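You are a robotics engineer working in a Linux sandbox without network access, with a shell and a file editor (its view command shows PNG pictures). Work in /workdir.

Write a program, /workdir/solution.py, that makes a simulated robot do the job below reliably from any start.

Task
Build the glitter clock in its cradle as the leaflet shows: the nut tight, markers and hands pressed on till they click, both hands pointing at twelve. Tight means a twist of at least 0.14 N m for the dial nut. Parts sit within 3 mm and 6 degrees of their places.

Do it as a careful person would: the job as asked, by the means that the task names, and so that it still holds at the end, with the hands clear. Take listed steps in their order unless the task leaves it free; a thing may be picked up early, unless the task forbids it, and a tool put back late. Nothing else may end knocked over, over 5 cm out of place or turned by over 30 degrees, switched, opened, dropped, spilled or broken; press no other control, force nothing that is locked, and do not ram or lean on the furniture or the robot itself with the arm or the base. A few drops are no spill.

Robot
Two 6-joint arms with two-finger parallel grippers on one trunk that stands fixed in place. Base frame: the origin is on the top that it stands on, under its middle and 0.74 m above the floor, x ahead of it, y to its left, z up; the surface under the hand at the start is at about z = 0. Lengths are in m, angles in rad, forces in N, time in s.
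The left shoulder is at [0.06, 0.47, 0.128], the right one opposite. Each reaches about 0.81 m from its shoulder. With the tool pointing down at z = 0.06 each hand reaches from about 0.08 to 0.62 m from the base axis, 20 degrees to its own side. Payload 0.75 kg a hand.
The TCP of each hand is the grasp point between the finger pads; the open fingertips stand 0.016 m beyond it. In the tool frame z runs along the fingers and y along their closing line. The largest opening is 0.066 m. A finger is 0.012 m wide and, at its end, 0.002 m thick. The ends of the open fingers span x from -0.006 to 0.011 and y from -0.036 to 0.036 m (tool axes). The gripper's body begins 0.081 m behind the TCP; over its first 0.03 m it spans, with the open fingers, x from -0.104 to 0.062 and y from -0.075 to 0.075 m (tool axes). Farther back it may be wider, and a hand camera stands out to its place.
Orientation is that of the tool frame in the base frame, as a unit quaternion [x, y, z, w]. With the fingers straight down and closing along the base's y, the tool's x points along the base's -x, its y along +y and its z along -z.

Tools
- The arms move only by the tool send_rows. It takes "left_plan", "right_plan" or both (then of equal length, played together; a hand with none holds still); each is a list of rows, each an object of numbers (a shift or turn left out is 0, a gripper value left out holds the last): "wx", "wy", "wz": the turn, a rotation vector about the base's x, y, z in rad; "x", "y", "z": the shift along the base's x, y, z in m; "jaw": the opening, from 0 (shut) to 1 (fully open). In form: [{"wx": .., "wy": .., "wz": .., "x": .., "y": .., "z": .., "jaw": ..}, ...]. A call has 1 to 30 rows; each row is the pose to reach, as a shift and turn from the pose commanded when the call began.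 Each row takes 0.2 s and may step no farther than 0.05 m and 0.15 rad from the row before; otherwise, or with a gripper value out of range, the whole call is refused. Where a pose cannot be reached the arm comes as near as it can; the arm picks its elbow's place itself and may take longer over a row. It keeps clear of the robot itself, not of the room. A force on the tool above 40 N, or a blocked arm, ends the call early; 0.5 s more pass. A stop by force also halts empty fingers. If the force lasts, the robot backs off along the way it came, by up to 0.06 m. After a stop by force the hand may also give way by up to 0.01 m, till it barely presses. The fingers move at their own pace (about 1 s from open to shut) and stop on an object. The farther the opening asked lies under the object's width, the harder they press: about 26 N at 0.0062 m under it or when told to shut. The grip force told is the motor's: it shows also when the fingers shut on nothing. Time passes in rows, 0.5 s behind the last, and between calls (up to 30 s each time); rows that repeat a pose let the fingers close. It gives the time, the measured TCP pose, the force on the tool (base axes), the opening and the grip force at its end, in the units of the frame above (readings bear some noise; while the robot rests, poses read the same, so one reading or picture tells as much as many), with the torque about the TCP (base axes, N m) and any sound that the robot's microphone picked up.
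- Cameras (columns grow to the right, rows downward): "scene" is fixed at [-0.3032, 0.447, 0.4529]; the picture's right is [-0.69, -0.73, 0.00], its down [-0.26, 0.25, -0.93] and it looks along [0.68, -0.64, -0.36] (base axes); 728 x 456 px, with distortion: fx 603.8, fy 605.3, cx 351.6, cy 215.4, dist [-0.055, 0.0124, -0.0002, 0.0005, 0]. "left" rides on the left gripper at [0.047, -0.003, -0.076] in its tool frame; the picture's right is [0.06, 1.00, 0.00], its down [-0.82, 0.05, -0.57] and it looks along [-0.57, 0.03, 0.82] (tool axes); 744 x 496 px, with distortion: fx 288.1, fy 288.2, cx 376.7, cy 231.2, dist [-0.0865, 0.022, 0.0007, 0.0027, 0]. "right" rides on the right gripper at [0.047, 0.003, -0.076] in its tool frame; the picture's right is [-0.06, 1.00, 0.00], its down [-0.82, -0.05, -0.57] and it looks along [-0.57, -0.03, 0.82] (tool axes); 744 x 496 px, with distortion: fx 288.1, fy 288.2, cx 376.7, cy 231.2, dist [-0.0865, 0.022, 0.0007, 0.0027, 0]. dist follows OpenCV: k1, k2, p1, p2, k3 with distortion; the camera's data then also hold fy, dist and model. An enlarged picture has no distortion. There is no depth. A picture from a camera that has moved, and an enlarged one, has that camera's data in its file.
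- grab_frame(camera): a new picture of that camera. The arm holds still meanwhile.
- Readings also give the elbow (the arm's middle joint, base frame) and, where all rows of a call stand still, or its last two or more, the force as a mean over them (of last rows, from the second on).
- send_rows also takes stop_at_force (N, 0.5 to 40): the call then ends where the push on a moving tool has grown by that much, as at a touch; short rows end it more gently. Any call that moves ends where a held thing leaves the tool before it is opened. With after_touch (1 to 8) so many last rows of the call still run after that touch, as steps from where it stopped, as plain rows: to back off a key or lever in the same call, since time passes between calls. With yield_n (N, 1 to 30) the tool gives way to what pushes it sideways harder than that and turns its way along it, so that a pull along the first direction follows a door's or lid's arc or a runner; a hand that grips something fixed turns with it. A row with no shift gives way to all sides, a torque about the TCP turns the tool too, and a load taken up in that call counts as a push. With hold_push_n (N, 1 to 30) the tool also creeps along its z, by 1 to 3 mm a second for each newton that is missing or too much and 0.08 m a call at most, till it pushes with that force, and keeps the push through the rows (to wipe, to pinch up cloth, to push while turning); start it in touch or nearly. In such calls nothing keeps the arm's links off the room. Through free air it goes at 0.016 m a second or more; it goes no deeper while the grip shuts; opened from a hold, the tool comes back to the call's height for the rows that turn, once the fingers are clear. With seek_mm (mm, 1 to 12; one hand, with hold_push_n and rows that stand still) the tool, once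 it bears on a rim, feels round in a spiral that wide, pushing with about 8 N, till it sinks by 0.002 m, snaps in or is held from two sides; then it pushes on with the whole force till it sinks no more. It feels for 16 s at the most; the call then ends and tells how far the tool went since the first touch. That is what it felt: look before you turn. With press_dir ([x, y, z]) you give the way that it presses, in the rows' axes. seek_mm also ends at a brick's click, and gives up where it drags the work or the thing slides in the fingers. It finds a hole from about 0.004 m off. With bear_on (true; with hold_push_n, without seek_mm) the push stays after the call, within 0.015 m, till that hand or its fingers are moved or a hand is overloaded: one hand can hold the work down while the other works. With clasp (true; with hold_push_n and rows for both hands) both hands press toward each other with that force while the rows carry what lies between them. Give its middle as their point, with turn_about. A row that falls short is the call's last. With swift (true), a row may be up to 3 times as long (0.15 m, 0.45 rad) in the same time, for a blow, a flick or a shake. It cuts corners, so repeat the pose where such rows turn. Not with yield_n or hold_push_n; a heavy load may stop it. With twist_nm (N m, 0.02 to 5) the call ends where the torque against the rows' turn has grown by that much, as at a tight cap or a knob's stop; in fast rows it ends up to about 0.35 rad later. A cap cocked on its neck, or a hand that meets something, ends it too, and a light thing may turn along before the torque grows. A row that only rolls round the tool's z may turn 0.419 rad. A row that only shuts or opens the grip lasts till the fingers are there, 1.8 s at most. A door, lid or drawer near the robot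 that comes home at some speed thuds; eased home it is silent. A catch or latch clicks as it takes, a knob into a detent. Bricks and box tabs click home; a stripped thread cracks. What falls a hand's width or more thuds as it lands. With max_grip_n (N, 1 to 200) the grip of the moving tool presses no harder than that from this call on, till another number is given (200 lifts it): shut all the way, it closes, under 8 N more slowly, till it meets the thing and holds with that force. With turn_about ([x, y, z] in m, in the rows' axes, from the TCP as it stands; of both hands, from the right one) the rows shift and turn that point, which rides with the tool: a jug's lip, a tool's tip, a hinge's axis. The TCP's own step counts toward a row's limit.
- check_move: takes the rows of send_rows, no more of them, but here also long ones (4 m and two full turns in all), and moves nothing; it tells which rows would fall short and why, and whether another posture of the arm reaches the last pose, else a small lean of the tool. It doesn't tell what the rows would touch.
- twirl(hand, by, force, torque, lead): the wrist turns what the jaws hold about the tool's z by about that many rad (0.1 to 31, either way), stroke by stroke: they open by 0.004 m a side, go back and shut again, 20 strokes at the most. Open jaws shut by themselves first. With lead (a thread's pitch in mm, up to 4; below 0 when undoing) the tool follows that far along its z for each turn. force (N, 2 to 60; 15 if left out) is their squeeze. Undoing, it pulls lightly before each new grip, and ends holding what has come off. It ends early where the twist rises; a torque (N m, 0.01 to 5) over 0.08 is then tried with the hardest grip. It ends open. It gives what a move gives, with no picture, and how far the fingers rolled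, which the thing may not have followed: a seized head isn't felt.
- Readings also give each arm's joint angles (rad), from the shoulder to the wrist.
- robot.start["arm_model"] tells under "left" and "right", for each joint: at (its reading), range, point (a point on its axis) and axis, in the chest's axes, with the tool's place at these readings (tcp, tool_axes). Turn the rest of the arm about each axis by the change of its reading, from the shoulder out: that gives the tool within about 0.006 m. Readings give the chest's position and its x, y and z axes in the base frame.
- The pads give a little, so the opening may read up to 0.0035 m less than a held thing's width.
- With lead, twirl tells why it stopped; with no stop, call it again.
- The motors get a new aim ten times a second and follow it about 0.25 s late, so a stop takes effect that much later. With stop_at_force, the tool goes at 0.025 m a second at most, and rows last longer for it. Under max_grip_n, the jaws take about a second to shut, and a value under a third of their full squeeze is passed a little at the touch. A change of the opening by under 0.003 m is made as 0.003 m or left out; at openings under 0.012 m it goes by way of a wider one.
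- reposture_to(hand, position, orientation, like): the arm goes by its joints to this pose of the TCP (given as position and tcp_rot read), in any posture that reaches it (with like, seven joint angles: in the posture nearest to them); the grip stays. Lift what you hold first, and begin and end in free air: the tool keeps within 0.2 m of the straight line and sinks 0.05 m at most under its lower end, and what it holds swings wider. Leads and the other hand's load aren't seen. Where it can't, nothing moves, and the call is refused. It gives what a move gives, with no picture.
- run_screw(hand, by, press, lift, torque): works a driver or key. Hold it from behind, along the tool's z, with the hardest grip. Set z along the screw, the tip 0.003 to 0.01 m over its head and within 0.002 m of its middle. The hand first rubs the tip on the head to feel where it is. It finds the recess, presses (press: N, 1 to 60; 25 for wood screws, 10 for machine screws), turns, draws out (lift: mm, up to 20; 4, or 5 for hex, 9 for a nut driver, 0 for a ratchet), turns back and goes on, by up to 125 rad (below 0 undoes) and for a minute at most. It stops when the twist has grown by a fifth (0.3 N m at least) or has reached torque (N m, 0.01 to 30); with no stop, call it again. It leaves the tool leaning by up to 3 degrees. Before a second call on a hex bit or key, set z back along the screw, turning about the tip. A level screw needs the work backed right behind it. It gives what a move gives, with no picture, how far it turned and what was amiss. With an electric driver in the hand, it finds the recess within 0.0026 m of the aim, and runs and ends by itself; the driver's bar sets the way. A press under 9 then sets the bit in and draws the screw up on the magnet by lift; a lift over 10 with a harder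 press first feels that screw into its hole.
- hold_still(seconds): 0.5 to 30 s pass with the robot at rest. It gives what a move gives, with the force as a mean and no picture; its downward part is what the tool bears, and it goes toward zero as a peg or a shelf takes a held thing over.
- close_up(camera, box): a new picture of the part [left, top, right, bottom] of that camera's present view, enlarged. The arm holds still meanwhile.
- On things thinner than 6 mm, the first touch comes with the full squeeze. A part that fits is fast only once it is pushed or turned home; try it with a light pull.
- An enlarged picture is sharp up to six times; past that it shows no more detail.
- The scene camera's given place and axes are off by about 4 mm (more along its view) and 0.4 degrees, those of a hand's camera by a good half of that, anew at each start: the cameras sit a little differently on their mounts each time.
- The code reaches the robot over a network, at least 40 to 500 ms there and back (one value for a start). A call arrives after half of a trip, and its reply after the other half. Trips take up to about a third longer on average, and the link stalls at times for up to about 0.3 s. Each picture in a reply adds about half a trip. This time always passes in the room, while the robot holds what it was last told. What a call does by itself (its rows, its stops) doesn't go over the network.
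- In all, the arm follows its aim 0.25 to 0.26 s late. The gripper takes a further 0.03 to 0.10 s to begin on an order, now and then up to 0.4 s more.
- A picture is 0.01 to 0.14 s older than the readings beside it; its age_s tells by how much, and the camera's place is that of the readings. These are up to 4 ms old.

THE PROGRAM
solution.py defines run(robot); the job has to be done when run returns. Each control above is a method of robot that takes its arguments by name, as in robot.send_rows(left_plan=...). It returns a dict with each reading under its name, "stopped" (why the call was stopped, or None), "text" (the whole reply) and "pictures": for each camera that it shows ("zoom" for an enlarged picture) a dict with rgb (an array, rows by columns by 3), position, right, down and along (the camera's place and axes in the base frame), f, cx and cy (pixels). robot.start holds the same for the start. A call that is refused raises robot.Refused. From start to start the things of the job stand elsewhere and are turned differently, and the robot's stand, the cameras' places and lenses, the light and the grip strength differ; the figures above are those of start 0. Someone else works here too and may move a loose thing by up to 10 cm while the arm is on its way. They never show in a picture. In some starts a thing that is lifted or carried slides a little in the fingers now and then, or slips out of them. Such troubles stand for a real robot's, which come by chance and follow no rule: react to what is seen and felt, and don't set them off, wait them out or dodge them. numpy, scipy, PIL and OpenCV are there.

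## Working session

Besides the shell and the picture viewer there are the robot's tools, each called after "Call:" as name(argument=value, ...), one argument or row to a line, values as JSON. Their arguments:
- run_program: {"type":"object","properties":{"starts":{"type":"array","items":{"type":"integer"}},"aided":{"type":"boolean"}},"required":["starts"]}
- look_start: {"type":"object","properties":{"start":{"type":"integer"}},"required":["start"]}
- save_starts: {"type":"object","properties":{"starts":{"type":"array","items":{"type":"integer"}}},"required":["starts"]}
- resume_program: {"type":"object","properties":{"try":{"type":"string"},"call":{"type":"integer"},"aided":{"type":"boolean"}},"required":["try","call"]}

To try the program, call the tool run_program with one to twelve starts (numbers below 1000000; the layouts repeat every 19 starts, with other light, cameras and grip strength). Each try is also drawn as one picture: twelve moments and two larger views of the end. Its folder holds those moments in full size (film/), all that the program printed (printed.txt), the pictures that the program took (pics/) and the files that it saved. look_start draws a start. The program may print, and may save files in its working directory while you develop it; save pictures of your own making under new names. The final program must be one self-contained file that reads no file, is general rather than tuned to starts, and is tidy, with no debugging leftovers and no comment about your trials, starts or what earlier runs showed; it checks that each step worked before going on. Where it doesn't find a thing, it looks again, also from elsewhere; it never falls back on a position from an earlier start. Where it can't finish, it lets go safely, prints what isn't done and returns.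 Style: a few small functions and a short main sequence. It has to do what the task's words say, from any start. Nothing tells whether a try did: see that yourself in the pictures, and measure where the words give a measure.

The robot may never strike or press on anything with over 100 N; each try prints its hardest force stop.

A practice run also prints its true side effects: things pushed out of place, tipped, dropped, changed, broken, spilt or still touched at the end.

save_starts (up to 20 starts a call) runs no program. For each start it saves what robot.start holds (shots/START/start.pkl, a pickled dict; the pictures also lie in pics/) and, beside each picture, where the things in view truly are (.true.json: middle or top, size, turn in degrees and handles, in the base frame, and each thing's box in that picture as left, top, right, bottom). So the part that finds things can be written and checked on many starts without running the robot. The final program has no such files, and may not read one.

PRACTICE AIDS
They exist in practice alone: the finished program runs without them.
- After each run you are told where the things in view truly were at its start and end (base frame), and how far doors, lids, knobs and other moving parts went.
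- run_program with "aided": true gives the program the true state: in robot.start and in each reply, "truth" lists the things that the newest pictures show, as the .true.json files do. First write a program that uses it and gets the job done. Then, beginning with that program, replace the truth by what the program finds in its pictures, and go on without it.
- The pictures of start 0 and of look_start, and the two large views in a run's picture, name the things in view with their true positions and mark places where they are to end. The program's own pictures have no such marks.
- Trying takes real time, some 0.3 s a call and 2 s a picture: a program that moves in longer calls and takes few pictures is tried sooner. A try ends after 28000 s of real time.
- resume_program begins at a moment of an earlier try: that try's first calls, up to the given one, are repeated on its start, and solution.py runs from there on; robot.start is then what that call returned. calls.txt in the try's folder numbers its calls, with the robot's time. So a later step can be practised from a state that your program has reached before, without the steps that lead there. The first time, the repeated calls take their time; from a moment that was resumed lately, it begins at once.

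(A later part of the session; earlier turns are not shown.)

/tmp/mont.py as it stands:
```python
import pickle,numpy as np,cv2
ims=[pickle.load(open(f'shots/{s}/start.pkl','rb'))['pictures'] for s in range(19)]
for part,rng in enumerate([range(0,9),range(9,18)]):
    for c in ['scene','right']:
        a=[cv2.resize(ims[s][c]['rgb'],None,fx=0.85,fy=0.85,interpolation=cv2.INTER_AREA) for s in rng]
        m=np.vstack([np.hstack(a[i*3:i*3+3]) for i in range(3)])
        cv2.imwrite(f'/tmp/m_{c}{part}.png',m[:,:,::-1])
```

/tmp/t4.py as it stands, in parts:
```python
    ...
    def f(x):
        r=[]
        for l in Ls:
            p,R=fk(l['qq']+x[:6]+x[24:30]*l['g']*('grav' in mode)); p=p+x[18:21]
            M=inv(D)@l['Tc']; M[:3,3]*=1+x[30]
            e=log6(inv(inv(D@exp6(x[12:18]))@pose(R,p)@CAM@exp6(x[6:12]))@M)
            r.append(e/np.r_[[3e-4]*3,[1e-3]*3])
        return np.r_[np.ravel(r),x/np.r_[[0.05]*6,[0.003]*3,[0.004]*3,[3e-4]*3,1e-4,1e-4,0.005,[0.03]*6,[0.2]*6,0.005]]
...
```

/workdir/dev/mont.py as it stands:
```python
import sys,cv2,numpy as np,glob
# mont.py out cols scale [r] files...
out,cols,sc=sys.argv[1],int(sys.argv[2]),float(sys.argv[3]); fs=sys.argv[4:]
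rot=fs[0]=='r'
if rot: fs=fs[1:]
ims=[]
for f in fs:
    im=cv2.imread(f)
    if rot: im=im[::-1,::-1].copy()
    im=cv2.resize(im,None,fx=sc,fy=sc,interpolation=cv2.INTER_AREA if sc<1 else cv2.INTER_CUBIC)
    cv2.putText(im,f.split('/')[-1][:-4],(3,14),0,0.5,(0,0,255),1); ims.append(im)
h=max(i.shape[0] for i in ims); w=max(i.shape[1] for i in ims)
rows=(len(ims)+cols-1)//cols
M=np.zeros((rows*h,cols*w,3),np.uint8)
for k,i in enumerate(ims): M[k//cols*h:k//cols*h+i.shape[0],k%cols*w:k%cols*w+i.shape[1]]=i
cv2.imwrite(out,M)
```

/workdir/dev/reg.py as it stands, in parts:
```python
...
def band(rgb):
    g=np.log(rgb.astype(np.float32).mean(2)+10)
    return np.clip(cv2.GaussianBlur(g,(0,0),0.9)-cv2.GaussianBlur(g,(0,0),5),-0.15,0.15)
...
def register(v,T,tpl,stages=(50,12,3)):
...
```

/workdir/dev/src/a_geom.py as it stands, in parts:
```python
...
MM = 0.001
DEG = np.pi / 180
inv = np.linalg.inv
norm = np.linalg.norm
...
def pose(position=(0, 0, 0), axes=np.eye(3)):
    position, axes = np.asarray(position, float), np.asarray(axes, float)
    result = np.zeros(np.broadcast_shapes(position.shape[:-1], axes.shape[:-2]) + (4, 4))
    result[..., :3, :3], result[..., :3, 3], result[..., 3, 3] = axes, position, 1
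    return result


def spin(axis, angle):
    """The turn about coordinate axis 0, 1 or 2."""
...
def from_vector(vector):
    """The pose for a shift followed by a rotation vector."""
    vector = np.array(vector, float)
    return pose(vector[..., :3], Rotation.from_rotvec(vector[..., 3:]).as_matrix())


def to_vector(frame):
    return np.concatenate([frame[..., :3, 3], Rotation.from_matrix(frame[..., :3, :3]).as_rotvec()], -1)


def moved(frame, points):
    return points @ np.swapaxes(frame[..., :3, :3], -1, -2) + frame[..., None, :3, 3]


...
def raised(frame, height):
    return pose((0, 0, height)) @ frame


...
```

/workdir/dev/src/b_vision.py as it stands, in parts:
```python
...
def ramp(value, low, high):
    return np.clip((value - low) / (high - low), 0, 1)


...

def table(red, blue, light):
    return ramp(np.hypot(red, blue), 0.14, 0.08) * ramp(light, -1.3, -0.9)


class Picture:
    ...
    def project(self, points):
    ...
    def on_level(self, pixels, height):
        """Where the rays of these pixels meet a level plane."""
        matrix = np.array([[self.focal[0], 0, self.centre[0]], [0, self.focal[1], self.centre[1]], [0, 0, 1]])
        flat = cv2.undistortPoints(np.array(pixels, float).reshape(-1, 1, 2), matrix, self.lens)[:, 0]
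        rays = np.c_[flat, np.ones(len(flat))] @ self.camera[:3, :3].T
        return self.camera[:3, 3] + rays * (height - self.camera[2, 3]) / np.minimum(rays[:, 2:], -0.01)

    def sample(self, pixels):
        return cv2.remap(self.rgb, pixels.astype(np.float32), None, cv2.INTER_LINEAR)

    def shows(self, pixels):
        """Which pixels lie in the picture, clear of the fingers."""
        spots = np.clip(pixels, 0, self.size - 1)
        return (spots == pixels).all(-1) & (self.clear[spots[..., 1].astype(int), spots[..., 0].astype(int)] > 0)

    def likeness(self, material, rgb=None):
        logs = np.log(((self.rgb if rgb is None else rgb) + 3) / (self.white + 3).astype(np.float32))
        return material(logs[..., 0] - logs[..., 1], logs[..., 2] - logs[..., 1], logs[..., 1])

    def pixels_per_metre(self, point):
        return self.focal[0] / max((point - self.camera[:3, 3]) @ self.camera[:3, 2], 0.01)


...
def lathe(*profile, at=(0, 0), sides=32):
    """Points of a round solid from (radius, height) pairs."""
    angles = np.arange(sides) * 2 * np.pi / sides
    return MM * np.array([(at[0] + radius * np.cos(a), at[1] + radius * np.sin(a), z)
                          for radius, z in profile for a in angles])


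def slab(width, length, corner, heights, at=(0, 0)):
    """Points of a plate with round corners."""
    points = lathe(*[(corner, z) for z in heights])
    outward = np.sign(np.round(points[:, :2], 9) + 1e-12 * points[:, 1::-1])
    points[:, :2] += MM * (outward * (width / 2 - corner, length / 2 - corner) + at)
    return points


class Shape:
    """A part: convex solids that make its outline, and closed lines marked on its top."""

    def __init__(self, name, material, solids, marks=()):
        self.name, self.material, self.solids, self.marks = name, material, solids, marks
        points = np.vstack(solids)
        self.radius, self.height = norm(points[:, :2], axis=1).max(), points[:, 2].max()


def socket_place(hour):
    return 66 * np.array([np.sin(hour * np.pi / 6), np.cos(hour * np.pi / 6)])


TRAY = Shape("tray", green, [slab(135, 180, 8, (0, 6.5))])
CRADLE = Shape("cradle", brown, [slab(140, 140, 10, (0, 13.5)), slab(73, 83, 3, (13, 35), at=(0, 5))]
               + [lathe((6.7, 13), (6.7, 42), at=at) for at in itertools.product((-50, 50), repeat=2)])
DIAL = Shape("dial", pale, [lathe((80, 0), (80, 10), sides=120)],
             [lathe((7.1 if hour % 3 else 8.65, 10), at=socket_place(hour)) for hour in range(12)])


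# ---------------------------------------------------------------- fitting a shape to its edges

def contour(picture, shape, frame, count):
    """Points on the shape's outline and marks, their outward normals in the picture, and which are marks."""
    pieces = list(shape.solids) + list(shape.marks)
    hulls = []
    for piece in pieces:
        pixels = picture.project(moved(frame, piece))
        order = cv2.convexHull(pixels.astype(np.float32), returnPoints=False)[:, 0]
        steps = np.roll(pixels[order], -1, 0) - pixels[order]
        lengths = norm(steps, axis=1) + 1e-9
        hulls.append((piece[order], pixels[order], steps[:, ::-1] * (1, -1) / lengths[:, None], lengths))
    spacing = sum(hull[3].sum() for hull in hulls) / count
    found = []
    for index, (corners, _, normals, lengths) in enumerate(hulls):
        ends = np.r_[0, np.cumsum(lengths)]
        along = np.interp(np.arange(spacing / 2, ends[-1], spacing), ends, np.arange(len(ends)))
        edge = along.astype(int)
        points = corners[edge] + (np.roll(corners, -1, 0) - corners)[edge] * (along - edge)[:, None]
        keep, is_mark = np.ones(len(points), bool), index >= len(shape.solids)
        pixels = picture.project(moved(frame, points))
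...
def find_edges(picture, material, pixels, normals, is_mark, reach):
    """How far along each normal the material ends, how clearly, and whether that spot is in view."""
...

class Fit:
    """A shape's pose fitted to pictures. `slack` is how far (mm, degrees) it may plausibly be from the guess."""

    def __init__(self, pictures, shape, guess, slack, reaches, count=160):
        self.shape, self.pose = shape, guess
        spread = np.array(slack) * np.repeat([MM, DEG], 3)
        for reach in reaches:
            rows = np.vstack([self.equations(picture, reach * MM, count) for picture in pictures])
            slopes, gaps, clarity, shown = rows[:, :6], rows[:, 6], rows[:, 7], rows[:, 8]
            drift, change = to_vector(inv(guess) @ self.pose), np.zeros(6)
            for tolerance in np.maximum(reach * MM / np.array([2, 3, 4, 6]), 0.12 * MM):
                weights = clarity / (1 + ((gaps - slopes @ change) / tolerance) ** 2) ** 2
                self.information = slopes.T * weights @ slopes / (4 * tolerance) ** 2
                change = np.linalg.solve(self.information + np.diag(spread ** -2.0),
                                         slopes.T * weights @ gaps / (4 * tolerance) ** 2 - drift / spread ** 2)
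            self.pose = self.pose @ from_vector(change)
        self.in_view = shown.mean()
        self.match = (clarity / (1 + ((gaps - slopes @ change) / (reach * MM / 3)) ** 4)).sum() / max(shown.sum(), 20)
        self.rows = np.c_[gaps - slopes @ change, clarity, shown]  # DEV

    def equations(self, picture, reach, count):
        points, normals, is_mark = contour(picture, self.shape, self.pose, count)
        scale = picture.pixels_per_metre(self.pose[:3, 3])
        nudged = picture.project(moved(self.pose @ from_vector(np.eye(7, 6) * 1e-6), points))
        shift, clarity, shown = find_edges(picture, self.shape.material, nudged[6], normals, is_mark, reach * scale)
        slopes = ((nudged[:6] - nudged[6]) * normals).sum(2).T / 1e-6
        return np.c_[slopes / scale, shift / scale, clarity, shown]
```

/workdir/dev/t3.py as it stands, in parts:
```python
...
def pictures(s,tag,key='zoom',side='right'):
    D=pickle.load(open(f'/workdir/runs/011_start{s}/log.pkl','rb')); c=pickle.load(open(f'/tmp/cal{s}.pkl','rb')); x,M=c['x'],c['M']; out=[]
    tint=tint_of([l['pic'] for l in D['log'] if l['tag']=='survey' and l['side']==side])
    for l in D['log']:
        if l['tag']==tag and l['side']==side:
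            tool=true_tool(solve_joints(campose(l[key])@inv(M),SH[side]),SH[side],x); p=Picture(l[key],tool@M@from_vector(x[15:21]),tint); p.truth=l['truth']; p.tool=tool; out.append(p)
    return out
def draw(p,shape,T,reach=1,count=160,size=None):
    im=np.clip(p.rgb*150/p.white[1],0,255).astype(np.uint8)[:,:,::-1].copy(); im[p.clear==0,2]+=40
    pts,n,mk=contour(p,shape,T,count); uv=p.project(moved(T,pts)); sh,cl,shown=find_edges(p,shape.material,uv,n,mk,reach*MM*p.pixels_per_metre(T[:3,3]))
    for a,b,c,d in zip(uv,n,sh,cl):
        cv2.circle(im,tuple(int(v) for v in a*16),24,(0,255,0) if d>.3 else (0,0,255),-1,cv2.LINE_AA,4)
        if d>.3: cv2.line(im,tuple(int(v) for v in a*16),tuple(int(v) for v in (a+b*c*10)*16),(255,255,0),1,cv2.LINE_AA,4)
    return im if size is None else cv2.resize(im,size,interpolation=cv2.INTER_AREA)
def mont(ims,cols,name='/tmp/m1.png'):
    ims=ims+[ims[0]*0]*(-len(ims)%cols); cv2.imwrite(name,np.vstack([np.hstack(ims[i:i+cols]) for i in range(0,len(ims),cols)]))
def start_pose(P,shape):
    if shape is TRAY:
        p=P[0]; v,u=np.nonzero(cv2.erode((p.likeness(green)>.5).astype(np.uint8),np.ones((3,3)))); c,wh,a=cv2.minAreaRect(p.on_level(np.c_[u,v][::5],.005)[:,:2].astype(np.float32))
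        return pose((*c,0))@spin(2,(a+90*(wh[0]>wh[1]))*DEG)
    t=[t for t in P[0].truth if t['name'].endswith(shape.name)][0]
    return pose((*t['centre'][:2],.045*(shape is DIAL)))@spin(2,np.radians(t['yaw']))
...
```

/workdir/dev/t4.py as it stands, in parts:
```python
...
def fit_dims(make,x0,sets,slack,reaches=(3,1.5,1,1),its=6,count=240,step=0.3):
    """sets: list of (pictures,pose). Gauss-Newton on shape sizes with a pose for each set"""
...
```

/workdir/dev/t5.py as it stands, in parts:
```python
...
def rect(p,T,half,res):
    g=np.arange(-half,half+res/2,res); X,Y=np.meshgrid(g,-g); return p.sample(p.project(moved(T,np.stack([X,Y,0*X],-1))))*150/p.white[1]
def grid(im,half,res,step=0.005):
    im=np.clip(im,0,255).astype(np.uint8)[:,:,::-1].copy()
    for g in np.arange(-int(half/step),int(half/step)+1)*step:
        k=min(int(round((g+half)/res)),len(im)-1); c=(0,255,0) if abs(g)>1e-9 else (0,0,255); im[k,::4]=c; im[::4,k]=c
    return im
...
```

View /tmp/m1.png

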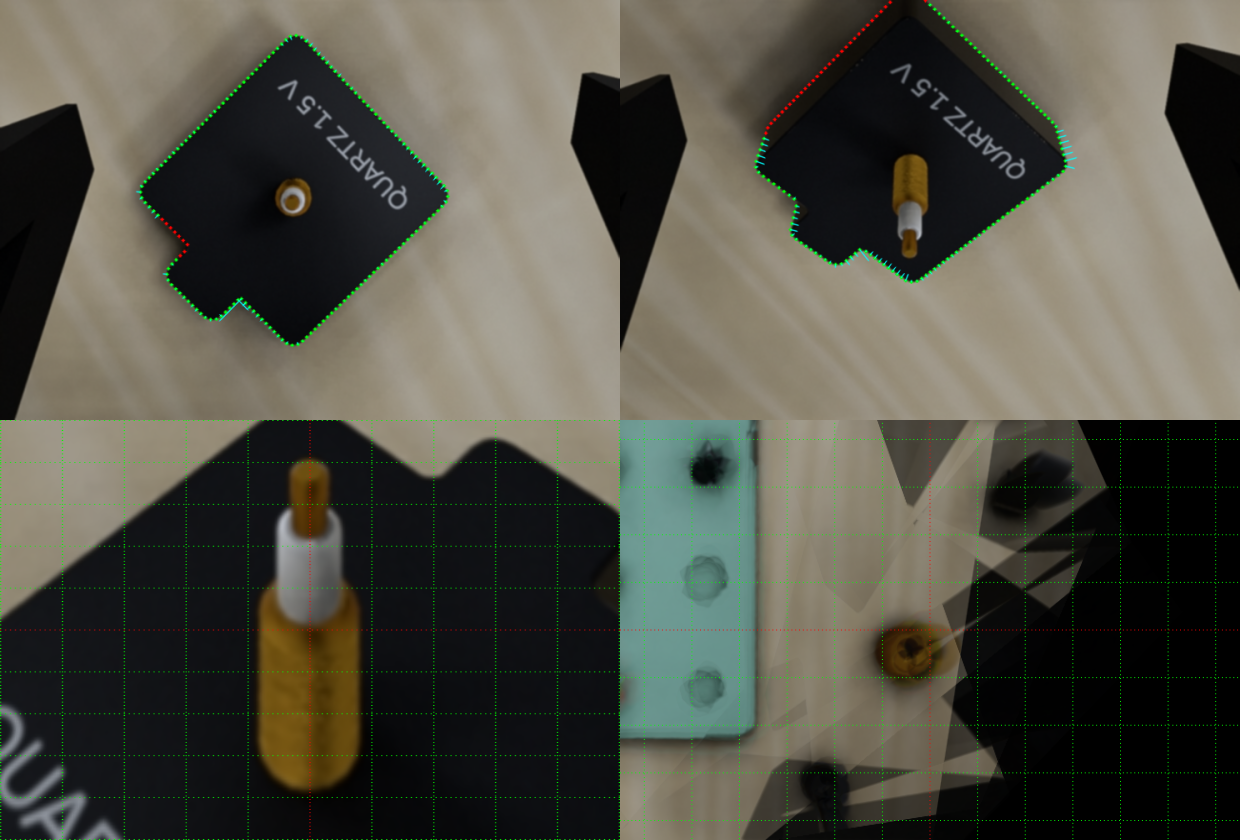

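```bash
cd /workdir/dev; cat > t6.py <<'EOF'
from t5 import *
def blobs(p,material,height):
    mask=((p.likeness(material)>.5)&(p.clear>0)).astype(np.uint8); out=[]
    ground=(np.maximum(p.likeness(table),p.likeness(green))>.5)
    for c in cv2.findContours(mask,cv2.RETR_EXTERNAL,cv2.CHAIN_APPROX_NONE)[0]:
        if cv2.contourArea(c)<25: continue
        P=p.on_level(c[:,0],height); xy=P[:,:2].astype(np.float32); (cx,cy),wh,a=cv2.minAreaRect(xy)
        m=cv2.drawContours(np.zeros_like(mask),[c],0,1,-1); ring=(cv2.dilate(m,np.ones((11,11)))>cv2.dilate(m,np.ones((5,5))))
        out.append(dict(c=np.array([cx,cy]),size=np.sort(wh)*1e3,area=cv2.contourArea(xy)*1e6,ring=ground[ring].mean(),xy=xy,red=np.median(p.likeness(lambda r,b,l:r,p.rgb[m>0])),tilt=np.degrees(np.arctan2(norm(P.mean(0)[:2]-p.camera[:2,3]),p.camera[2,3]))))
    return out
if __name__=='__main__':
  for s in (0,):
    for i,p in enumerate(pictures(s,'survey','pic')):
        for mat in(black,gold):
            for b in blobs(p,mat,.006):
                if b['ring']>.5 and i in(2,3,4): print(i,mat.__name__,np.round(b['c'],3),np.round(b['size']),round(b['area']),round(b['ring'],2),round(b['red'],2),round(b['tilt']))
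  ims=[]
  for s in(0,3,16):
    S=pictures(s,'survey','pic'); Q=pictures(s,'tray')+pictures(s,'cradle')
    for mat in(black,gold):
        B=[b for p in S for b in blobs(p,mat,.003) if b['ring']>.7 and b['size'][1]>35 and b['size'][0]<24]; b=min(B,key=lambda b:b['tilt'])
        xy=b['xy']-b['c']; d=np.linalg.svd(xy-xy.mean(0))[2][0]; t=xy@d; w=np.abs(xy@[-d[1],d[0]]); d=d if w[t<0].max()>w[t>0].max() else -d
        T=pose((*(b['c']-d*(b['size'][1]/2-7.5)*MM),0))@spin(2,np.arctan2(d[1],d[0])-np.pi/2); print(s,mat.__name__,to_vector(T))
        V=[p for p in Q if p.shows(p.project(moved(T,np.array([[0,-.012,0],[0,.05,0]])))).all() and p.likeness(mat,p.sample(p.project(moved(T,np.array([[[0,.02,.002]]]))))).max()>.5]
        V.sort(key=lambda p:norm((p.camera[:3,3]-T[:3,3])[:2])/p.camera[2,3]); print(len(V))
        if V: ims.append(grid(rect(V[0],T@pose((0,.02,.002)),.035,.00015),.035,.00015))
  mont(ims,4)
EOF
export OMP_NUM_THREADS=1 OPENBLAS_NUM_THREADS=1; time python t6.py
```

```text
2 black [0.296 0.158] [ 37. 110.] 2386 1.0 -0.05 50
2 black [0.484 0.024] [17. 21.] 277 1.0 0.03 49
2 black [0.358 0.039] [12. 22.] 223 0.99 -0.44 43
2 black [0.195 0.113] [11. 24.] 211 1.0 0.0 45
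2 black [0.313 0.039] [14. 21.] 220 1.0 -0.46 41
2 black [ 0.312 -0.007] [13. 20.] 215 1.0 -0.46 37
2 black [ 0.266 -0.006] [13. 20.] 203 1.0 -0.46 35
2 black [ 0.404 -0.108] [19. 43.] 450 1.0 -0.02 36
2 black [ 0.328 -0.077] [ 2. 76.] 48 0.99 -0.2 31
2 black [ 0.237 -0.134] [14. 16.] 182 1.0 0.0 17
2 black [ 0.279 -0.197] [13. 16.] 174 1.0 -0.0 15
2 black [ 0.555 -0.216] [410. 454.] 123477 0.76 -0.05 48
2 black [0.017 0.091] [334. 489.] 96932 0.87 -0.07 49
2 black [ 0.114 -0.255] [58. 72.] 3676 1.0 -0.09 14
2 black [ 0.432 -0.484] [187. 214.] 30963 0.94 -0.1 45
2 black [ 0.101 -0.4  ] [ 62. 185.] 7726 1.0 -0.11 31
2 black [ 0.445 -0.641] [ 6. 24.] 82 1.0 -0.06 55
2 gold [0.483 0.064] [ 9. 23.] 123 1.0 0.15 51
2 gold [0.313 0.087] [14. 24.] 250 0.96 0.02 45
2 gold [ 0.44  -0.039] [20. 24.] 372 0.94 0.25 43
2 gold [ 0.312 -0.052] [15. 21.] 235 1.0 0.06 32
2 gold [ 0.32  -0.141] [16. 18.] 219 1.0 0.15 24
2 gold [ 0.113 -0.047] [15. 23.] 206 0.74 0.14 31
3 black [0.417 0.599] [226. 234.] 43936 1.0 -0.47 66
3 black [0.376 0.259] [236. 241.] 50646 1.0 -0.39 50
3 black [0.194 0.112] [11. 20.] 176 1.0 -0.01 34
3 black [0.358 0.037] [13. 20.] 202 0.98 -0.43 33
3 black [0.311 0.037] [13. 18.] 191 1.0 -0.46 29
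3 black [ 0.311 -0.009] [15. 16.] 191 1.0 -0.42 25
3 black [ 0.266 -0.008] [14. 17.] 180 1.0 -0.43 20
3 black [ 0.533 -0.123] [ 4. 28.] 53 0.55 -0.0 46
3 black [0.805 0.179] [ 415. 1047.] 315749 0.61 -0.05 61
3 black [-0.054  0.532] [ 426. 1080.] 278664 0.78 -0.07 61
3 black [ 0.407 -0.108] [19. 42.] 468 1.0 -0.03 33
3 black [ 0.532 -0.17 ] [ 4. 35.] 83 0.52 -0.0 46
3 black [ 0.532 -0.207] [ 5. 26.] 49 0.52 -0.01 47
3 black [ 0.531 -0.245] [ 4. 24.] 40 0.54 -0.0 48
3 black [-0.08   0.035] [109. 294.] 20085 0.67 -0.13 43
3 black [ 0.237 -0.133] [12. 16.] 176 1.0 -0.01 9
3 black [ 0.53  -0.283] [ 4. 19.] 48 0.6 0.0 49
3 black [ 0.279 -0.196] [14. 17.] 200 1.0 -0.01 21
3 gold [0.313 0.084] [13. 20.] 213 0.96 0.05 34
3 gold [ 0.312 -0.055] [15. 19.] 215 0.89 0.08 21
3 gold [ 0.113 -0.048] [15. 16.] 142 0.99 0.14 17
3 gold [ 0.319 -0.141] [15. 20.] 227 0.99 0.15 22
4 black [0.485 0.025] [15. 17.] 195 1.0 0.01 39
4 black [0.356 0.039] [14. 19.] 195 1.0 -0.41 34
4 black [0.507 1.124] [ 794. 2261.] 905261 0.9 -0.09 72
4 black [0.194 0.113] [12. 25.] 213 1.0 0.0 44
4 black [ 0.31  -0.008] [15. 17.] 194 0.94 -0.44 28
4 black [ 0.405 -0.108] [17. 42.] 381 1.0 -0.02 21
4 black [ 0.264 -0.007] [14. 19.] 203 1.0 -0.43 29
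4 black [ 0.532 -0.29 ] [ 4. 29.] 52 0.55 0.01 37
4 black [ 0.53  -0.343] [ 7. 70.] 265 0.54 0.03 39
4 black [ 0.238 -0.134] [16. 19.] 232 1.0 0.0 15
4 black [0.045 0.016] [14. 48.] 371 1.0 -0.04 45
4 black [ 0.284 -0.194] [10. 15.] 123 1.0 0.01 5
4 black [ 0.407 -0.242] [145. 146.] 8149 0.52 0.32 21
4 gold [0.504 0.068] [17. 60.] 476 1.0 0.13 44
4 gold [ 0.439 -0.04 ] [21. 22.] 352 1.0 0.24 30
4 gold [ 0.31  -0.053] [16. 16.] 189 0.99 0.08 22
4 gold [ 0.319 -0.14 ] [15. 15.] 184 1.0 0.14 8
4 gold [ 0.114 -0.046] [11. 23.] 178 0.99 0.19 36
0 black [ 0.1589 -0.5216  0.      0.      0.     -0.0155]
0
0 gold [0.5271 0.0774 0.     0.     0.     1.889 ]
3
3 black [ 0.3373 -0.4945  0.      0.      0.     -0.2441]
1
3 gold [ 0.4108 -0.0119  0.      0.      0.      1.1312]
5
16 black [ 0.3283 -0.5481  0.      0.      0.     -0.2963]
0
16 gold [ 0.4572  0.0296  0.     -0.     -0.     -1.7207]
3
real	0m3.110s
user	0m2.568s
sys	0m0.437s
```

View /tmp/m1.png

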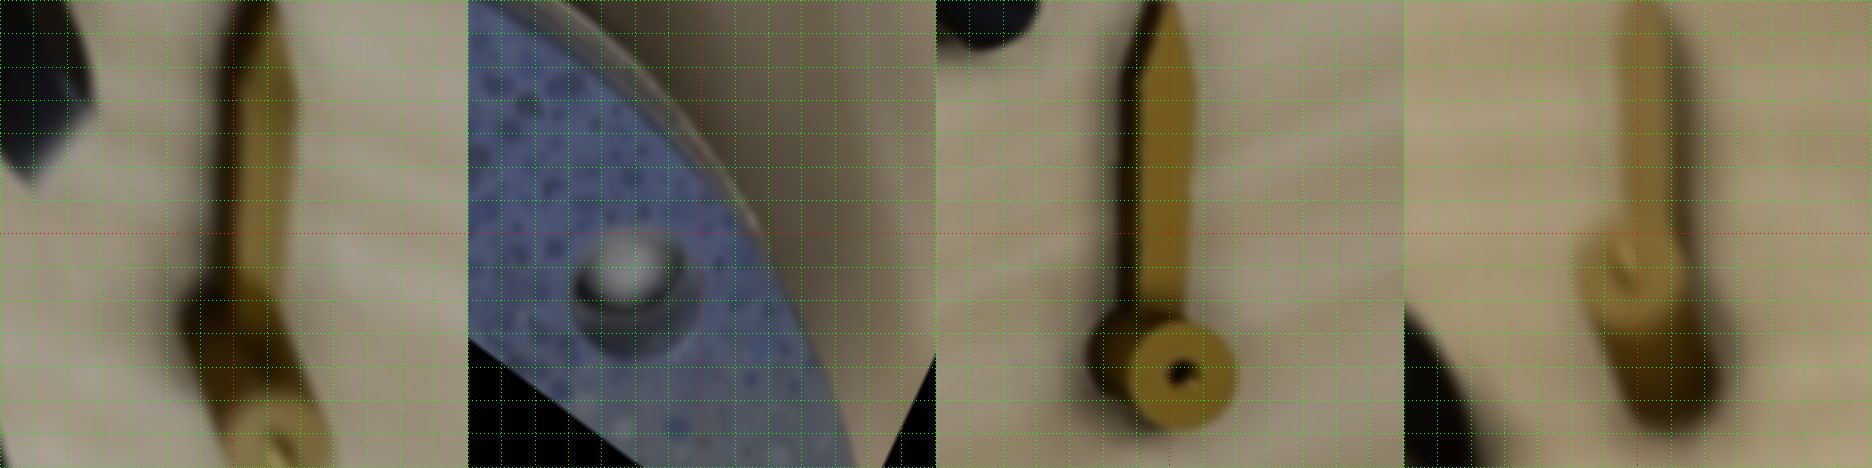

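```bash
cd /workdir/dev; cat > t7.py <<'EOF'
from t5 import *
ims=[]
for s in(0,3,9,13,16):
    S=pictures(s,'survey','pic'); X,Y=np.meshgrid(np.arange(-.15,.85,.003),np.arange(.4,-.85,-.003)); G=np.stack([X,Y,0*X],-1)
    bare=np.zeros(X.shape); pl=bare.copy(); acc=np.zeros(X.shape+(3,)); 
    for p in S:
        uv=p.project(G); ok=p.shows(uv)&((G-p.camera[:3,3])@p.camera[:3,2]>.1); c=p.sample(uv)
        b=(p.likeness(table,c)>.5)&ok; bare+=b; pl+=(p.likeness(pale,c)>.5)&ok
    im=np.stack([255*(pl>0)*(bare==0),np.clip(bare*90,0,255),0*X],-1).astype(np.uint8)
    for g in np.arange(-.1,.85,.1): im[::3,int((g+.15)/.003)]=255
    for g in np.arange(-.8,.4,.1): im[int((.4-g)/.003),::3]=255
    im[:,50]=(0,0,255); im[133]=(0,0,255); ims.append(im)
mont(ims,5)
D=pickle.load(open('/workdir/runs/011_start9/log.pkl','rb'))
for i,l in enumerate(D['log']):
    t=[t['centre'] for t in l['truth'] if 'cradle' in t['name']]
    if l['side']=='right' and t: print(i,l['tag'],np.round(l['T'][:3,3],2),t[0][:2],end=' | ')
EOF
export OMP_NUM_THREADS=1 OPENBLAS_NUM_THREADS=1; python t7.py; python mont.py /tmp/m2.png 5 0.5 ../runs/008_start0/pics/*_zoom.png; ls ../runs/008_start0/pics/*.png
```

```text
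11 survey [ 0.31 -0.47  0.28] [0.406, -0.217] | 12 survey [ 0.28 -0.32  0.28] [0.406, -0.217] | 13 survey [ 0.2  -0.23  0.25] [0.406, -0.217] | 14 survey [ 0.2  -0.08  0.25] [0.406, -0.217] | 15 survey [ 0.34 -0.15  0.26] [0.406, -0.217] | 16 survey [ 0.35 -0.55  0.26] [0.406, -0.217] | 17 dial [ 0.33 -0.48  0.22] [0.406, -0.217] | 18 dial [ 0.36 -0.55  0.16] [0.406, -0.217] | 19 dial [ 0.36 -0.39  0.24] [0.406, -0.217] | 20 dial [ 0.24 -0.47  0.14] [0.406, -0.217] | 21 dial [ 0.43 -0.52  0.14] [0.406, -0.217] | 22 dial [ 0.44 -0.44  0.13] [0.406, -0.217] | 23 dial [ 0.25 -0.47  0.29] [0.406, -0.217] | 24 dial [ 0.31 -0.42  0.12] [0.406, -0.217] | 25 dial [ 0.35 -0.48  0.14] [0.406, -0.217] | 26 cradle [ 0.43 -0.29  0.12] [0.406, -0.217] | 27 cradle [ 0.33 -0.16  0.22] [0.406, -0.217] | 28 cradle [ 0.29 -0.3   0.11] [0.406, -0.217] | 29 cradle [ 0.47 -0.22  0.11] [0.406, -0.217] | 30 cradle [ 0.42 -0.15  0.1 ] [0.376, -0.305] | 31 cradle [ 0.3  -0.29  0.26] [0.376, -0.305] | 32 cradle [ 0.31 -0.21  0.1 ] [0.376, -0.305] | 33 cradle [ 0.38 -0.31  0.08] [0.376, -0.305] | 34 tray [ 0.36 -0.04  0.11] [0.376, -0.305] | 35 tray [0.21 0.03 0.19] [0.376, -0.305] | 36 tray [ 0.24 -0.11  0.08] [0.376, -0.305] | 37 tray [0.37 0.04 0.1 ] [0.376, -0.305] | 38 tray [0.3  0.07 0.07] [0.376, -0.305] | 39 tray [ 0.25 -0.1   0.25] [0.376, -0.305] | 40 tray [ 0.22 -0.03  0.08] [0.376, -0.305] | 41 tray [ 0.33 -0.08  0.06] [0.376, -0.305] | ../runs/008_start0/pics/000_left.png
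../runs/008_start0/pics/000_right.png
../runs/008_start0/pics/000_scene.png
../runs/008_start0/pics/022_right.png
../runs/008_start0/pics/023_zoom.png
../runs/008_start0/pics/025_right.png
../runs/008_start0/pics/026_zoom.png
../runs/008_start0/pics/029_right.png
../runs/008_start0/pics/030_zoom.png
../runs/008_start0/pics/032_right.png
../runs/008_start0/pics/033_zoom.png
../runs/008_start0/pics/035_right.png
../runs/008_start0/pics/036_zoom.png
```

View /tmp/m1.png

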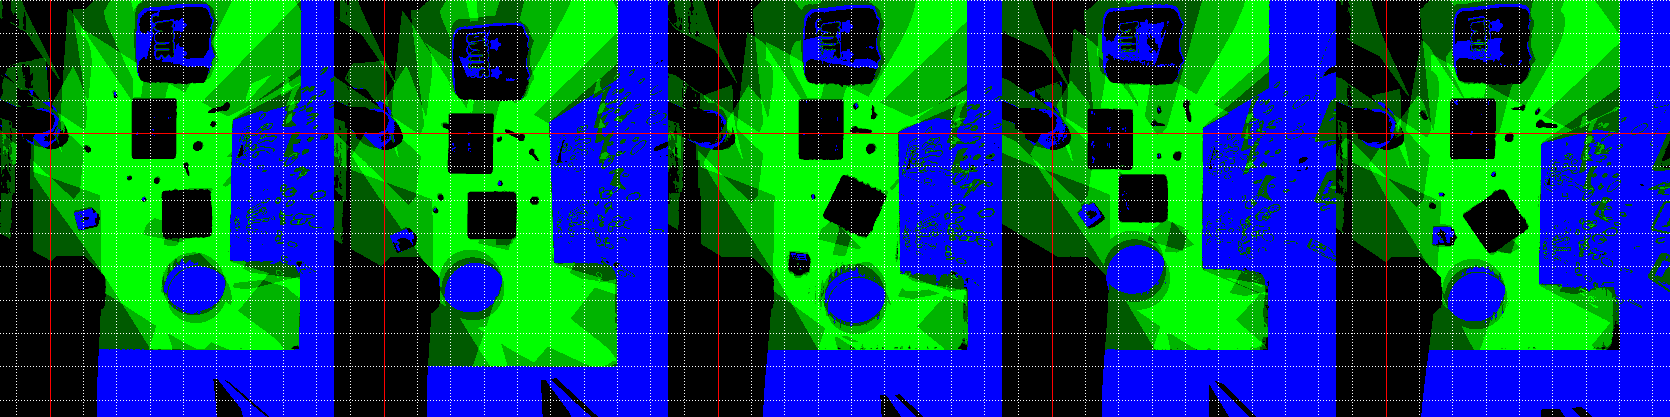

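```bash
cd /workdir/dev/src; python - <<'EOF'
s=open('b_vision.py').read()
a=s.index('class Shape:'); b=s.index('# ---------------------------------------------------------------- fitting')
s=s[:a]+'''class Shape:
    """A part: convex solids that make its outline, and closed lines marked on its top."""

    def __init__(self, name, material, solids, marks=()):
        self.name, self.material, self.solids, self.marks = name, material, solids, marks
        self.pattern = None
        points = np.vstack(solids)
        self.radius, self.height = norm(points[:, :2], axis=1).max(), points[:, 2].max()
        self.blocks = []
        for solid in solids:
            middle, half = (solid.max(0) + solid.min(0))[:2] / 2, np.ptp(solid, axis=0)[:2] / 2
            corner = min((half.sum() - np.abs(solid[:, :2] - middle).sum(1).max()) / (2 - 2 ** 0.5), *half)
            self.blocks.append((middle, half - corner, corner, solid[:, 2].max()))

    def distance(self, points):
        """How far points in the shape's own frame are from it and from all that lies under it."""
        gaps = []
        for middle, core, corner, top in self.blocks:
            beside = norm(np.maximum(np.abs(points[..., :2] - middle) - core, 0), axis=-1) - corner
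            gaps.append(outside(beside, points[..., 2] - top))
        return np.min(gaps, 0)


def outside(beside, above):
    return np.where((beside > 0) & (above > 0), np.hypot(beside, above), np.maximum(beside, above))


def marker(radius, fillet):
    top = [(radius - fillet * (1 - np.cos(a)), 16 - fillet * (1 - np.sin(a))) for a in np.linspace(0, np.pi / 2, 5)]
    return lathe((radius - 1, 0), (radius, 1), *top)


def clock_hand(hub, length, shoulder, width):
    blade = [(side * x, y, z) for x, y in ((3.5, 5), (width, shoulder), (0.7, length))
             for side in (-1, 1) for z in (0, 3)]
    return [lathe((8, 0), (8, hub)), MM * np.array(blade)]


def socket_place(hour):
    return 66 * np.array([np.sin(hour * np.pi / 6), np.cos(hour * np.pi / 6)])


TRAY = Shape("tray", green, [slab(130, 175, 7, (6.9, 7))])
CRADLE = Shape("cradle", brown, [slab(140, 140, 9, (0, 13.7)), slab(73, 83, 3, (13, 35), at=(0, 5))]
               + [lathe((6.8, 13), (6.8, 42), at=at) for at in itertools.product((-50, 50), repeat=2)])
MOVEMENT = Shape("movement", black, [slab(56, 56, 3, (0, 16)), slab(18, 20, 3, (0, 16), at=(0, 28))])
DIAL = Shape("dial", pale, [lathe((80, 0), (80, 10), sides=120)],
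             [lathe((7.1 if hour % 3 else 8.65, 10), at=socket_place(hour)) for hour in range(12)])
NUT = Shape("nut", gold, [lathe((10.9, 0), (10.9, 9))])
LARGE = Shape("large marker", gold, [marker(8, 4)])
SMALL = Shape("small marker", black, [marker(6.5, 4)])
HOUR_HAND = Shape("hour hand", black, clock_hand(8, 36, 26, 4.5))
MINUTE_HAND = Shape("minute hand", gold, clock_hand(8, 54, 40, 4.5))


'''+s[b:]
a=s.index('class Fit:')
s=s[:a]+'''PATTERN_STEP, PATCH = 0.3 * MM, 14


def pattern_in(picture, frame, margin=0):
    """The fine glitter pattern on the dial's face as this picture shows it; NaN where it is hidden."""
    axis = np.arange(-270 - margin, 271 + margin) * PATTERN_STEP
    face = np.stack([*np.meshgrid(axis[::10], axis[::10]), np.full((len(axis[::10]),) * 2, DIAL.height)], -1)
    index = np.stack(np.meshgrid(*[np.arange(len(axis), dtype=np.float32) / 10] * 2), -1)
    pixels = cv2.remap(picture.project(moved(frame, face)).astype(np.float32), index, None, cv2.INTER_LINEAR)
    grey = np.log(picture.sample(pixels).mean(2) + 10)
    detail = np.clip(cv2.GaussianBlur(grey, (0, 0), 0.8) - cv2.GaussianBlur(grey, (0, 0), 5), -0.15, 0.15)
    return np.where(picture.shows(pixels), detail, np.nan)


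def find_patches(picture, pattern, frame, reach):
    """Points of the dial's face, the points where their patches of pattern seem to be, and how sure that is."""
    span = int(reach / PATTERN_STEP) + 2
    margin = 10 * (span // 10 + 1)
    seen, found = pattern_in(picture, frame, margin), []
    for row, column in itertools.product(range(PATCH + 14, 520, 22), repeat=2):
        point = (np.array([column, row]) - 270) * PATTERN_STEP
        patch = pattern[row - PATCH:row + PATCH + 1, column - PATCH:column + PATCH + 1]
        if np.isnan(patch).any() or np.isnan(seen[row + margin, column + margin]):
            continue
        window = seen[row + margin - PATCH - span:row + margin + PATCH + span + 1,
                      column + margin - PATCH - span:column + margin + PATCH + span + 1]
        score = cv2.matchTemplate(np.nan_to_num(window), patch, cv2.TM_CCOEFF_NORMED)
        i, j = np.add(np.unravel_index(score[1:-1, 1:-1].argmax(), (2 * span - 1,) * 2), 1)
        sides = np.array([[score[i, j - 1], score[i - 1, j]], [score[i, j + 1], score[i + 1, j]]])
        fraction = np.clip((sides[1] - sides[0]) / np.maximum(4 * score[i, j] - 2 * sides.sum(0), 1e-6), -1, 1)
        shifted = point + (np.array([j, i]) - span + fraction) * PATTERN_STEP
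        found.append([*point, DIAL.height, *shifted, DIAL.height, ramp(score[i, j], 0.4, 0.65)])
    found = np.reshape(found, (-1, 7))
    return found[:, :3], found[:, 3:6], found[:, 6]


class Fit:
    """A shape's pose fitted to pictures, searching ever less far (`reaches`, mm) round its edges or pattern.

    `slack` tells how far (mm, degrees) the shape may plausibly be from the guess, along its own axes.
    """

    def __init__(self, pictures, shape, guess, slack, reaches, count=160):
        self.shape, self.pose = shape, guess
        spread = np.array(slack) * np.repeat([MM, DEG], 3)
        trust = 4 if shape.pattern is None else 1
        for reach in np.array(reaches) * MM:
            rows = np.vstack([self.equations(picture, reach, count) for picture in pictures])
            slopes, gaps, clarity, shown = rows[:, :6], rows[:, 6], rows[:, 7], rows[:, 8]
            drift, change = to_vector(inv(guess) @ self.pose), np.zeros(6)
            for tolerance in np.maximum(reach / np.array([1, 2, 3, 4, 6]), 0.12 * MM):
                weights = clarity / (1 + ((gaps - slopes @ change) / tolerance) ** 2) ** 2 / (trust * tolerance) ** 2
                self.information = slopes.T * weights @ slopes
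                change = np.linalg.solve(self.information + np.diag(spread ** -2.0),
                                         slopes.T * weights @ gaps - drift / spread ** 2)
            self.pose = self.pose @ from_vector(change)
        self.support = (clarity / (1 + ((gaps - slopes @ change) / (reach / 3)) ** 4)).sum()
        self.match = self.support / max(shown.sum(), count / 5)

    def equations(self, picture, reach, count):
        scale = picture.pixels_per_metre(self.pose[:3, 3])
        if self.shape.pattern is None:
            points, normals, is_mark = contour(picture, self.shape, self.pose, count)
            pixels = picture.project(moved(self.pose, points))
            shift, clarity, shown = find_edges(picture, self.shape.material, pixels, normals, is_mark, reach * scale)
        else:
            points, found, clarity = find_patches(picture, self.shape.pattern, self.pose, reach)
            shift = (picture.project(moved(self.pose, found)) - picture.project(moved(self.pose, points))).ravel()
            normals = np.tile(np.eye(2), (len(points), 1))
            points, clarity, shown = np.repeat(points, 2, 0), np.repeat(clarity, 2), np.ones(len(shift))
        nudged = picture.project(moved(self.pose @ from_vector(np.eye(7, 6) * 1e-6), points))
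        slopes = ((nudged[:6] - nudged[6]) * normals).sum(2).T / 1e-6
        return np.c_[slopes / scale, shift / scale, clarity, shown]


def learn_pattern(pictures, frames):
    """The dial's pattern between its sockets, pooled from pictures and the dial's pose in each."""
    views = np.ma.masked_invalid([pattern_in(picture, frame) for picture, frame in zip(pictures, frames)])
    pattern = np.ma.median(views, 0).filled(np.nan).astype(np.float32)
    x, y = np.meshgrid(*[np.arange(-270, 271) * PATTERN_STEP / MM] * 2)
    for middle, radius in [((0, 0), 5)] + [(socket_place(hour), 7) for hour in range(12)]:
        pattern[np.hypot(x - middle[0], y - middle[1]) < radius] = np.nan
    pattern[np.hypot(x, y) > 79] = np.nan
    return pattern


# ---------------------------------------------------------------- finding things in a wide picture

class Blob:
    """A patch of one material, measured on a level plane."""

    def __init__(self, picture, outline, height):
        self.edge = picture.on_level(outline, height)[:, :2].astype(np.float32)
        middle, sides, angle = cv2.minAreaRect(self.edge)
        self.middle, self.width, self.length = np.array(middle), min(sides), max(sides)
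        self.direction = (angle + 90 * (sides[1] > sides[0])) * DEG
        self.area = cv2.contourArea(self.edge)
        self.slant = np.arctan2(norm(self.middle - picture.camera[:2, 3]), picture.camera[2, 3] - height)
        self.whole = picture.shows(outline[:, None] + np.array([(3, 0), (-3, 0), (0, 3), (0, -3)])).all()


def blobs(picture, material, height, smallest):
    """Patches of a material that are at least `smallest` thick."""
    mask = ((picture.likeness(material) > 0.5) & (picture.clear > 0)).astype(np.uint8)
    outlines = cv2.findContours(mask, cv2.RETR_EXTERNAL, cv2.CHAIN_APPROX_NONE)[0]
    found = [Blob(picture, outline[:, 0], height) for outline in outlines if len(outline) > 16]
    return [blob for blob in found if blob.area > smallest ** 2 and blob.slant < 62 * DEG]


def table_tint(pictures):
    """The commonest colour in the upper part of these raw pictures, with green as 1."""
    rgb = np.vstack([cv2.blur(data["rgb"].astype(np.float32), (3, 3))[:170:4, ::4].reshape(-1, 3)
                     for data in pictures]) + 3
    rgb = rgb[rgb[:, 1] > np.percentile(rgb[:, 1], 30)]
    chroma = np.log(rgb[:, ::2] / rgb[:, 1:2])
    counts, reds, blues = np.histogram2d(*chroma.T, bins=[np.arange(-0.3, 0.5, 0.02), np.arange(-0.7, 0.2, 0.02)])
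    i, j = np.unravel_index(cv2.GaussianBlur(counts, (0, 0), 1).argmax(), counts.shape)
    red, blue = np.median(chroma[norm(chroma - (reds[i] + 0.01, blues[j] + 0.01), axis=1) < 0.06], 0)
    return np.exp([red, 0, blue])
'''
s=s.replace('''def table(red''','''def navy(red, blue, light):
    return ramp(blue, 0.6, 0.8)


def table(red''')
open('b_vision.py','w').write(s)
EOF
cd ..; cat > t8.py <<'EOF'
from t5 import *
import copy
tpl=np.load('tpl.npy'); tpl=reg.band(tpl)
for s in(0,3,9,13,16):
    P=pictures(s,'dial'); T=start_pose(P,DIAL); DIAL.pattern=None
    F=Fit(P[:1],DIAL,T@from_vector([.003,.002,.002,.03,.02,.04]),[10,10,10,5,5,10],[8,4,2,1,1],400)
    t0=time.time(); D=copy.copy(DIAL); D.pattern=learn_pattern(P[:1],[F.pose]); t1=time.time()
    fs=[Fit([p],D,T@from_vector([.002,-.002,.002,.02,.02,.02]),[10,10,10,5,5,10],[6,2,1]) for p in P]; t2=time.time()
    E=np.array([to_vector(inv(T)@f.pose)*1e3 for f in fs]); print(s,'learn %.2f fit %.2f'%(t1-t0,(t2-t1)/len(P)),'sd',E.std(0).round(2),'mean',E.mean(0).round(2),[round(f.support) for f in fs],np.sqrt(np.diag(inv(fs[1].information)))*1e3)
    G=Fit(P,DIAL,T,[10,10,1,.3,.3,10],[3,1.5,1,1],400); print('   edges all',to_vector(inv(T)@G.pose)*1e3)
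    r=[reg.register(type('V',(),dict(T=p.camera,f=p.focal,rect=lambda self,T,h,res,p=p:rect(p,T,h,res),proj=lambda self,X,p=p:p.project(X),cam=lambda self,X,p=p:p.project(moved(p.camera,X))))(),raised(T,.01),tpl,(12,3))[0] for p in P]
    print('   canonical',np.mean([to_vector(inv(raised(T,.01))@x) for x in r if x is not None],0)*1e3)
EOF
export OMP_NUM_THREADS=1 OPENBLAS_NUM_THREADS=1; python t8.py
```

```text
0 learn 0.07 fit 0.29 sd [0.3  0.33 0.22 1.33 1.98 0.63] mean [ 0.16  0.33 -0.66  0.15 -1.62  0.61] [568, 552, 564, 541, 297, 510, 566, 527, 543] [0.0292 0.0158 0.0549 0.7938 0.7883 0.276 ]
   edges all [ 0.1046  0.2098 -0.4355 -1.8466  2.2988  0.4578]
   canonical [ 0.0075  0.0195 -0.0081 -0.0995  0.0912  0.3366]
3 learn 0.06 fit 0.28 sd [0.24 0.33 0.17 1.03 2.09 0.4 ] mean [ 0.01  0.24 -0.68  0.27 -1.94  0.56] [568, 549, 566, 546, 276, 500, 565, 534, 540, 542] [0.0302 0.0113 0.052  0.7716 0.7481 0.2701]
   edges all [-0.013   0.1644 -0.395  -3.0226  1.6066  0.5002]
   canonical [ 0.0011 -0.0227 -0.0062 -0.0499  0.0632  0.0255]
9 learn 0.07 fit 0.28 sd [0.27 0.3  0.24 1.5  1.83 0.34] mean [ 0.2   0.3  -0.7  -0.45 -2.02 -0.07] [568, 561, 563, 552, 326, 511, 567, 537, 556] [0.0258 0.017  0.0531 0.814  0.7858 0.2685]
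   edges all [ 0.142   0.1732 -0.425  -2.0866  1.163  -0.3128]
   canonical [ 0.0045  0.023  -0.0098 -0.0589  0.1473 -0.0213]
13 learn 0.06 fit 0.26 sd [0.21 0.3  0.34 1.5  2.4  0.49] mean [ 0.02  0.21 -0.64 -0.93 -2.54  0.68] [568, 505, 564, 547, 296, 540, 565, 546, 550] [0.0319 0.0127 0.06   0.9364 0.8624 0.2841]
   edges all [-0.0357  0.1375 -0.3238 -2.5737  1.1045  0.1083]
   canonical [-0.0025  0.0153 -0.0046 -0.0908  0.093   0.1706]
16 learn 0.06 fit 0.27 sd [0.32 0.27 0.26 2.   3.24 0.9 ] mean [ 0.05  0.32 -0.72 -0.74 -3.51  0.25] [568, 551, 563, 539, 252, 487, 562, 524, 542, 540] [0.031  0.0117 0.0589 0.867  0.8479 0.2781]
   edges all [ 0.1194  0.1791 -0.4456 -2.6176  0.6589  0.1902]
   canonical [ 0.0115 -0.0134 -0.0106 -0.151   0.1047  0.0388]
```

```bash
cd /workdir/dev; cat > t9.py <<'EOF'
from t5 import *
tpl=reg.band(np.load('tpl.npy')); sets=[]
for s in(0,3,9,13,16):
    P=pictures(s,'dial'); T=start_pose(P,DIAL)
    for p in P:
        x=reg.register(type('V',(),dict(T=p.camera,f=p.focal,rect=lambda self,T,h,res,p=p:rect(p,T,h,res),proj=lambda self,X,p=p:p.project(X),cam=lambda self,X,p=p:p.project(moved(p.camera,X))))(),raised(T,.01),tpl,(12,3))[0]
        p.camera=pose((0,0,.01))@inv(x)@p.camera
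    sets.append((P,pose()))
mk=lambda r,r0,z1,z0,a,b,R,zs:Shape("dial", pale, [lathe((r0, z0), (r, z1), sides=120)],[lathe((a if hour % 3 else b, zs), at=socket_place(hour)*R/66) for hour in range(12)])
x,T=fit_dims(mk,[80,80,10,0,7.1,8.65,66,10],sets,[10,10,.001,.001,.001,10],(1.5,1),5,500)
for t in T: print(to_vector(t)*1e3)
P=sets[0][0]; pickle.dump([(p.camera) for p in P],open('/tmp/dialcams.pkl','wb'))
ims=[]
for p in (P[0],P[3]):
    im=draw(p,mk(*x),T[0],1,700); uv=p.project(np.array([[0,-.066,.01]]))[0].astype(int); ims.append(cv2.resize(im[max(0,uv[1]-70):uv[1]+50,uv[0]-110:uv[0]+110],(880,480),interpolation=cv2.INTER_CUBIC))
    im=np.clip(p.rgb*200/p.white[1],0,255).astype(np.uint8)[:,:,::-1]; ims.append(cv2.resize(im[max(0,uv[1]-70):uv[1]+50,uv[0]-110:uv[0]+110],(880,480),interpolation=cv2.INTER_CUBIC))
mont(ims,2)
EOF
export OMP_NUM_THREADS=1 OPENBLAS_NUM_THREADS=1; python t9.py
```

```text
dims [79.79 80.08  9.6   1.57  7.13  8.7  66.05  9.96] +- [0.02 0.02 0.03 0.07 0.01 0.01 0.01 0.02] match [0.62 0.6  0.61 0.6  0.59]
[ 0.1081  0.0125 -0.0001 -0.0008  0.     -0.5844]
[ 0.0641  0.0433 -0.0001 -0.0017 -0.0001  0.05  ]
[ 0.0762  0.0455 -0.0001 -0.0014  0.0004 -0.2136]
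[ 0.0593  0.0329 -0.     -0.0013  0.0001 -0.1765]
[ 0.134   0.0343 -0.0001 -0.001  -0.0006 -0.0912]
```

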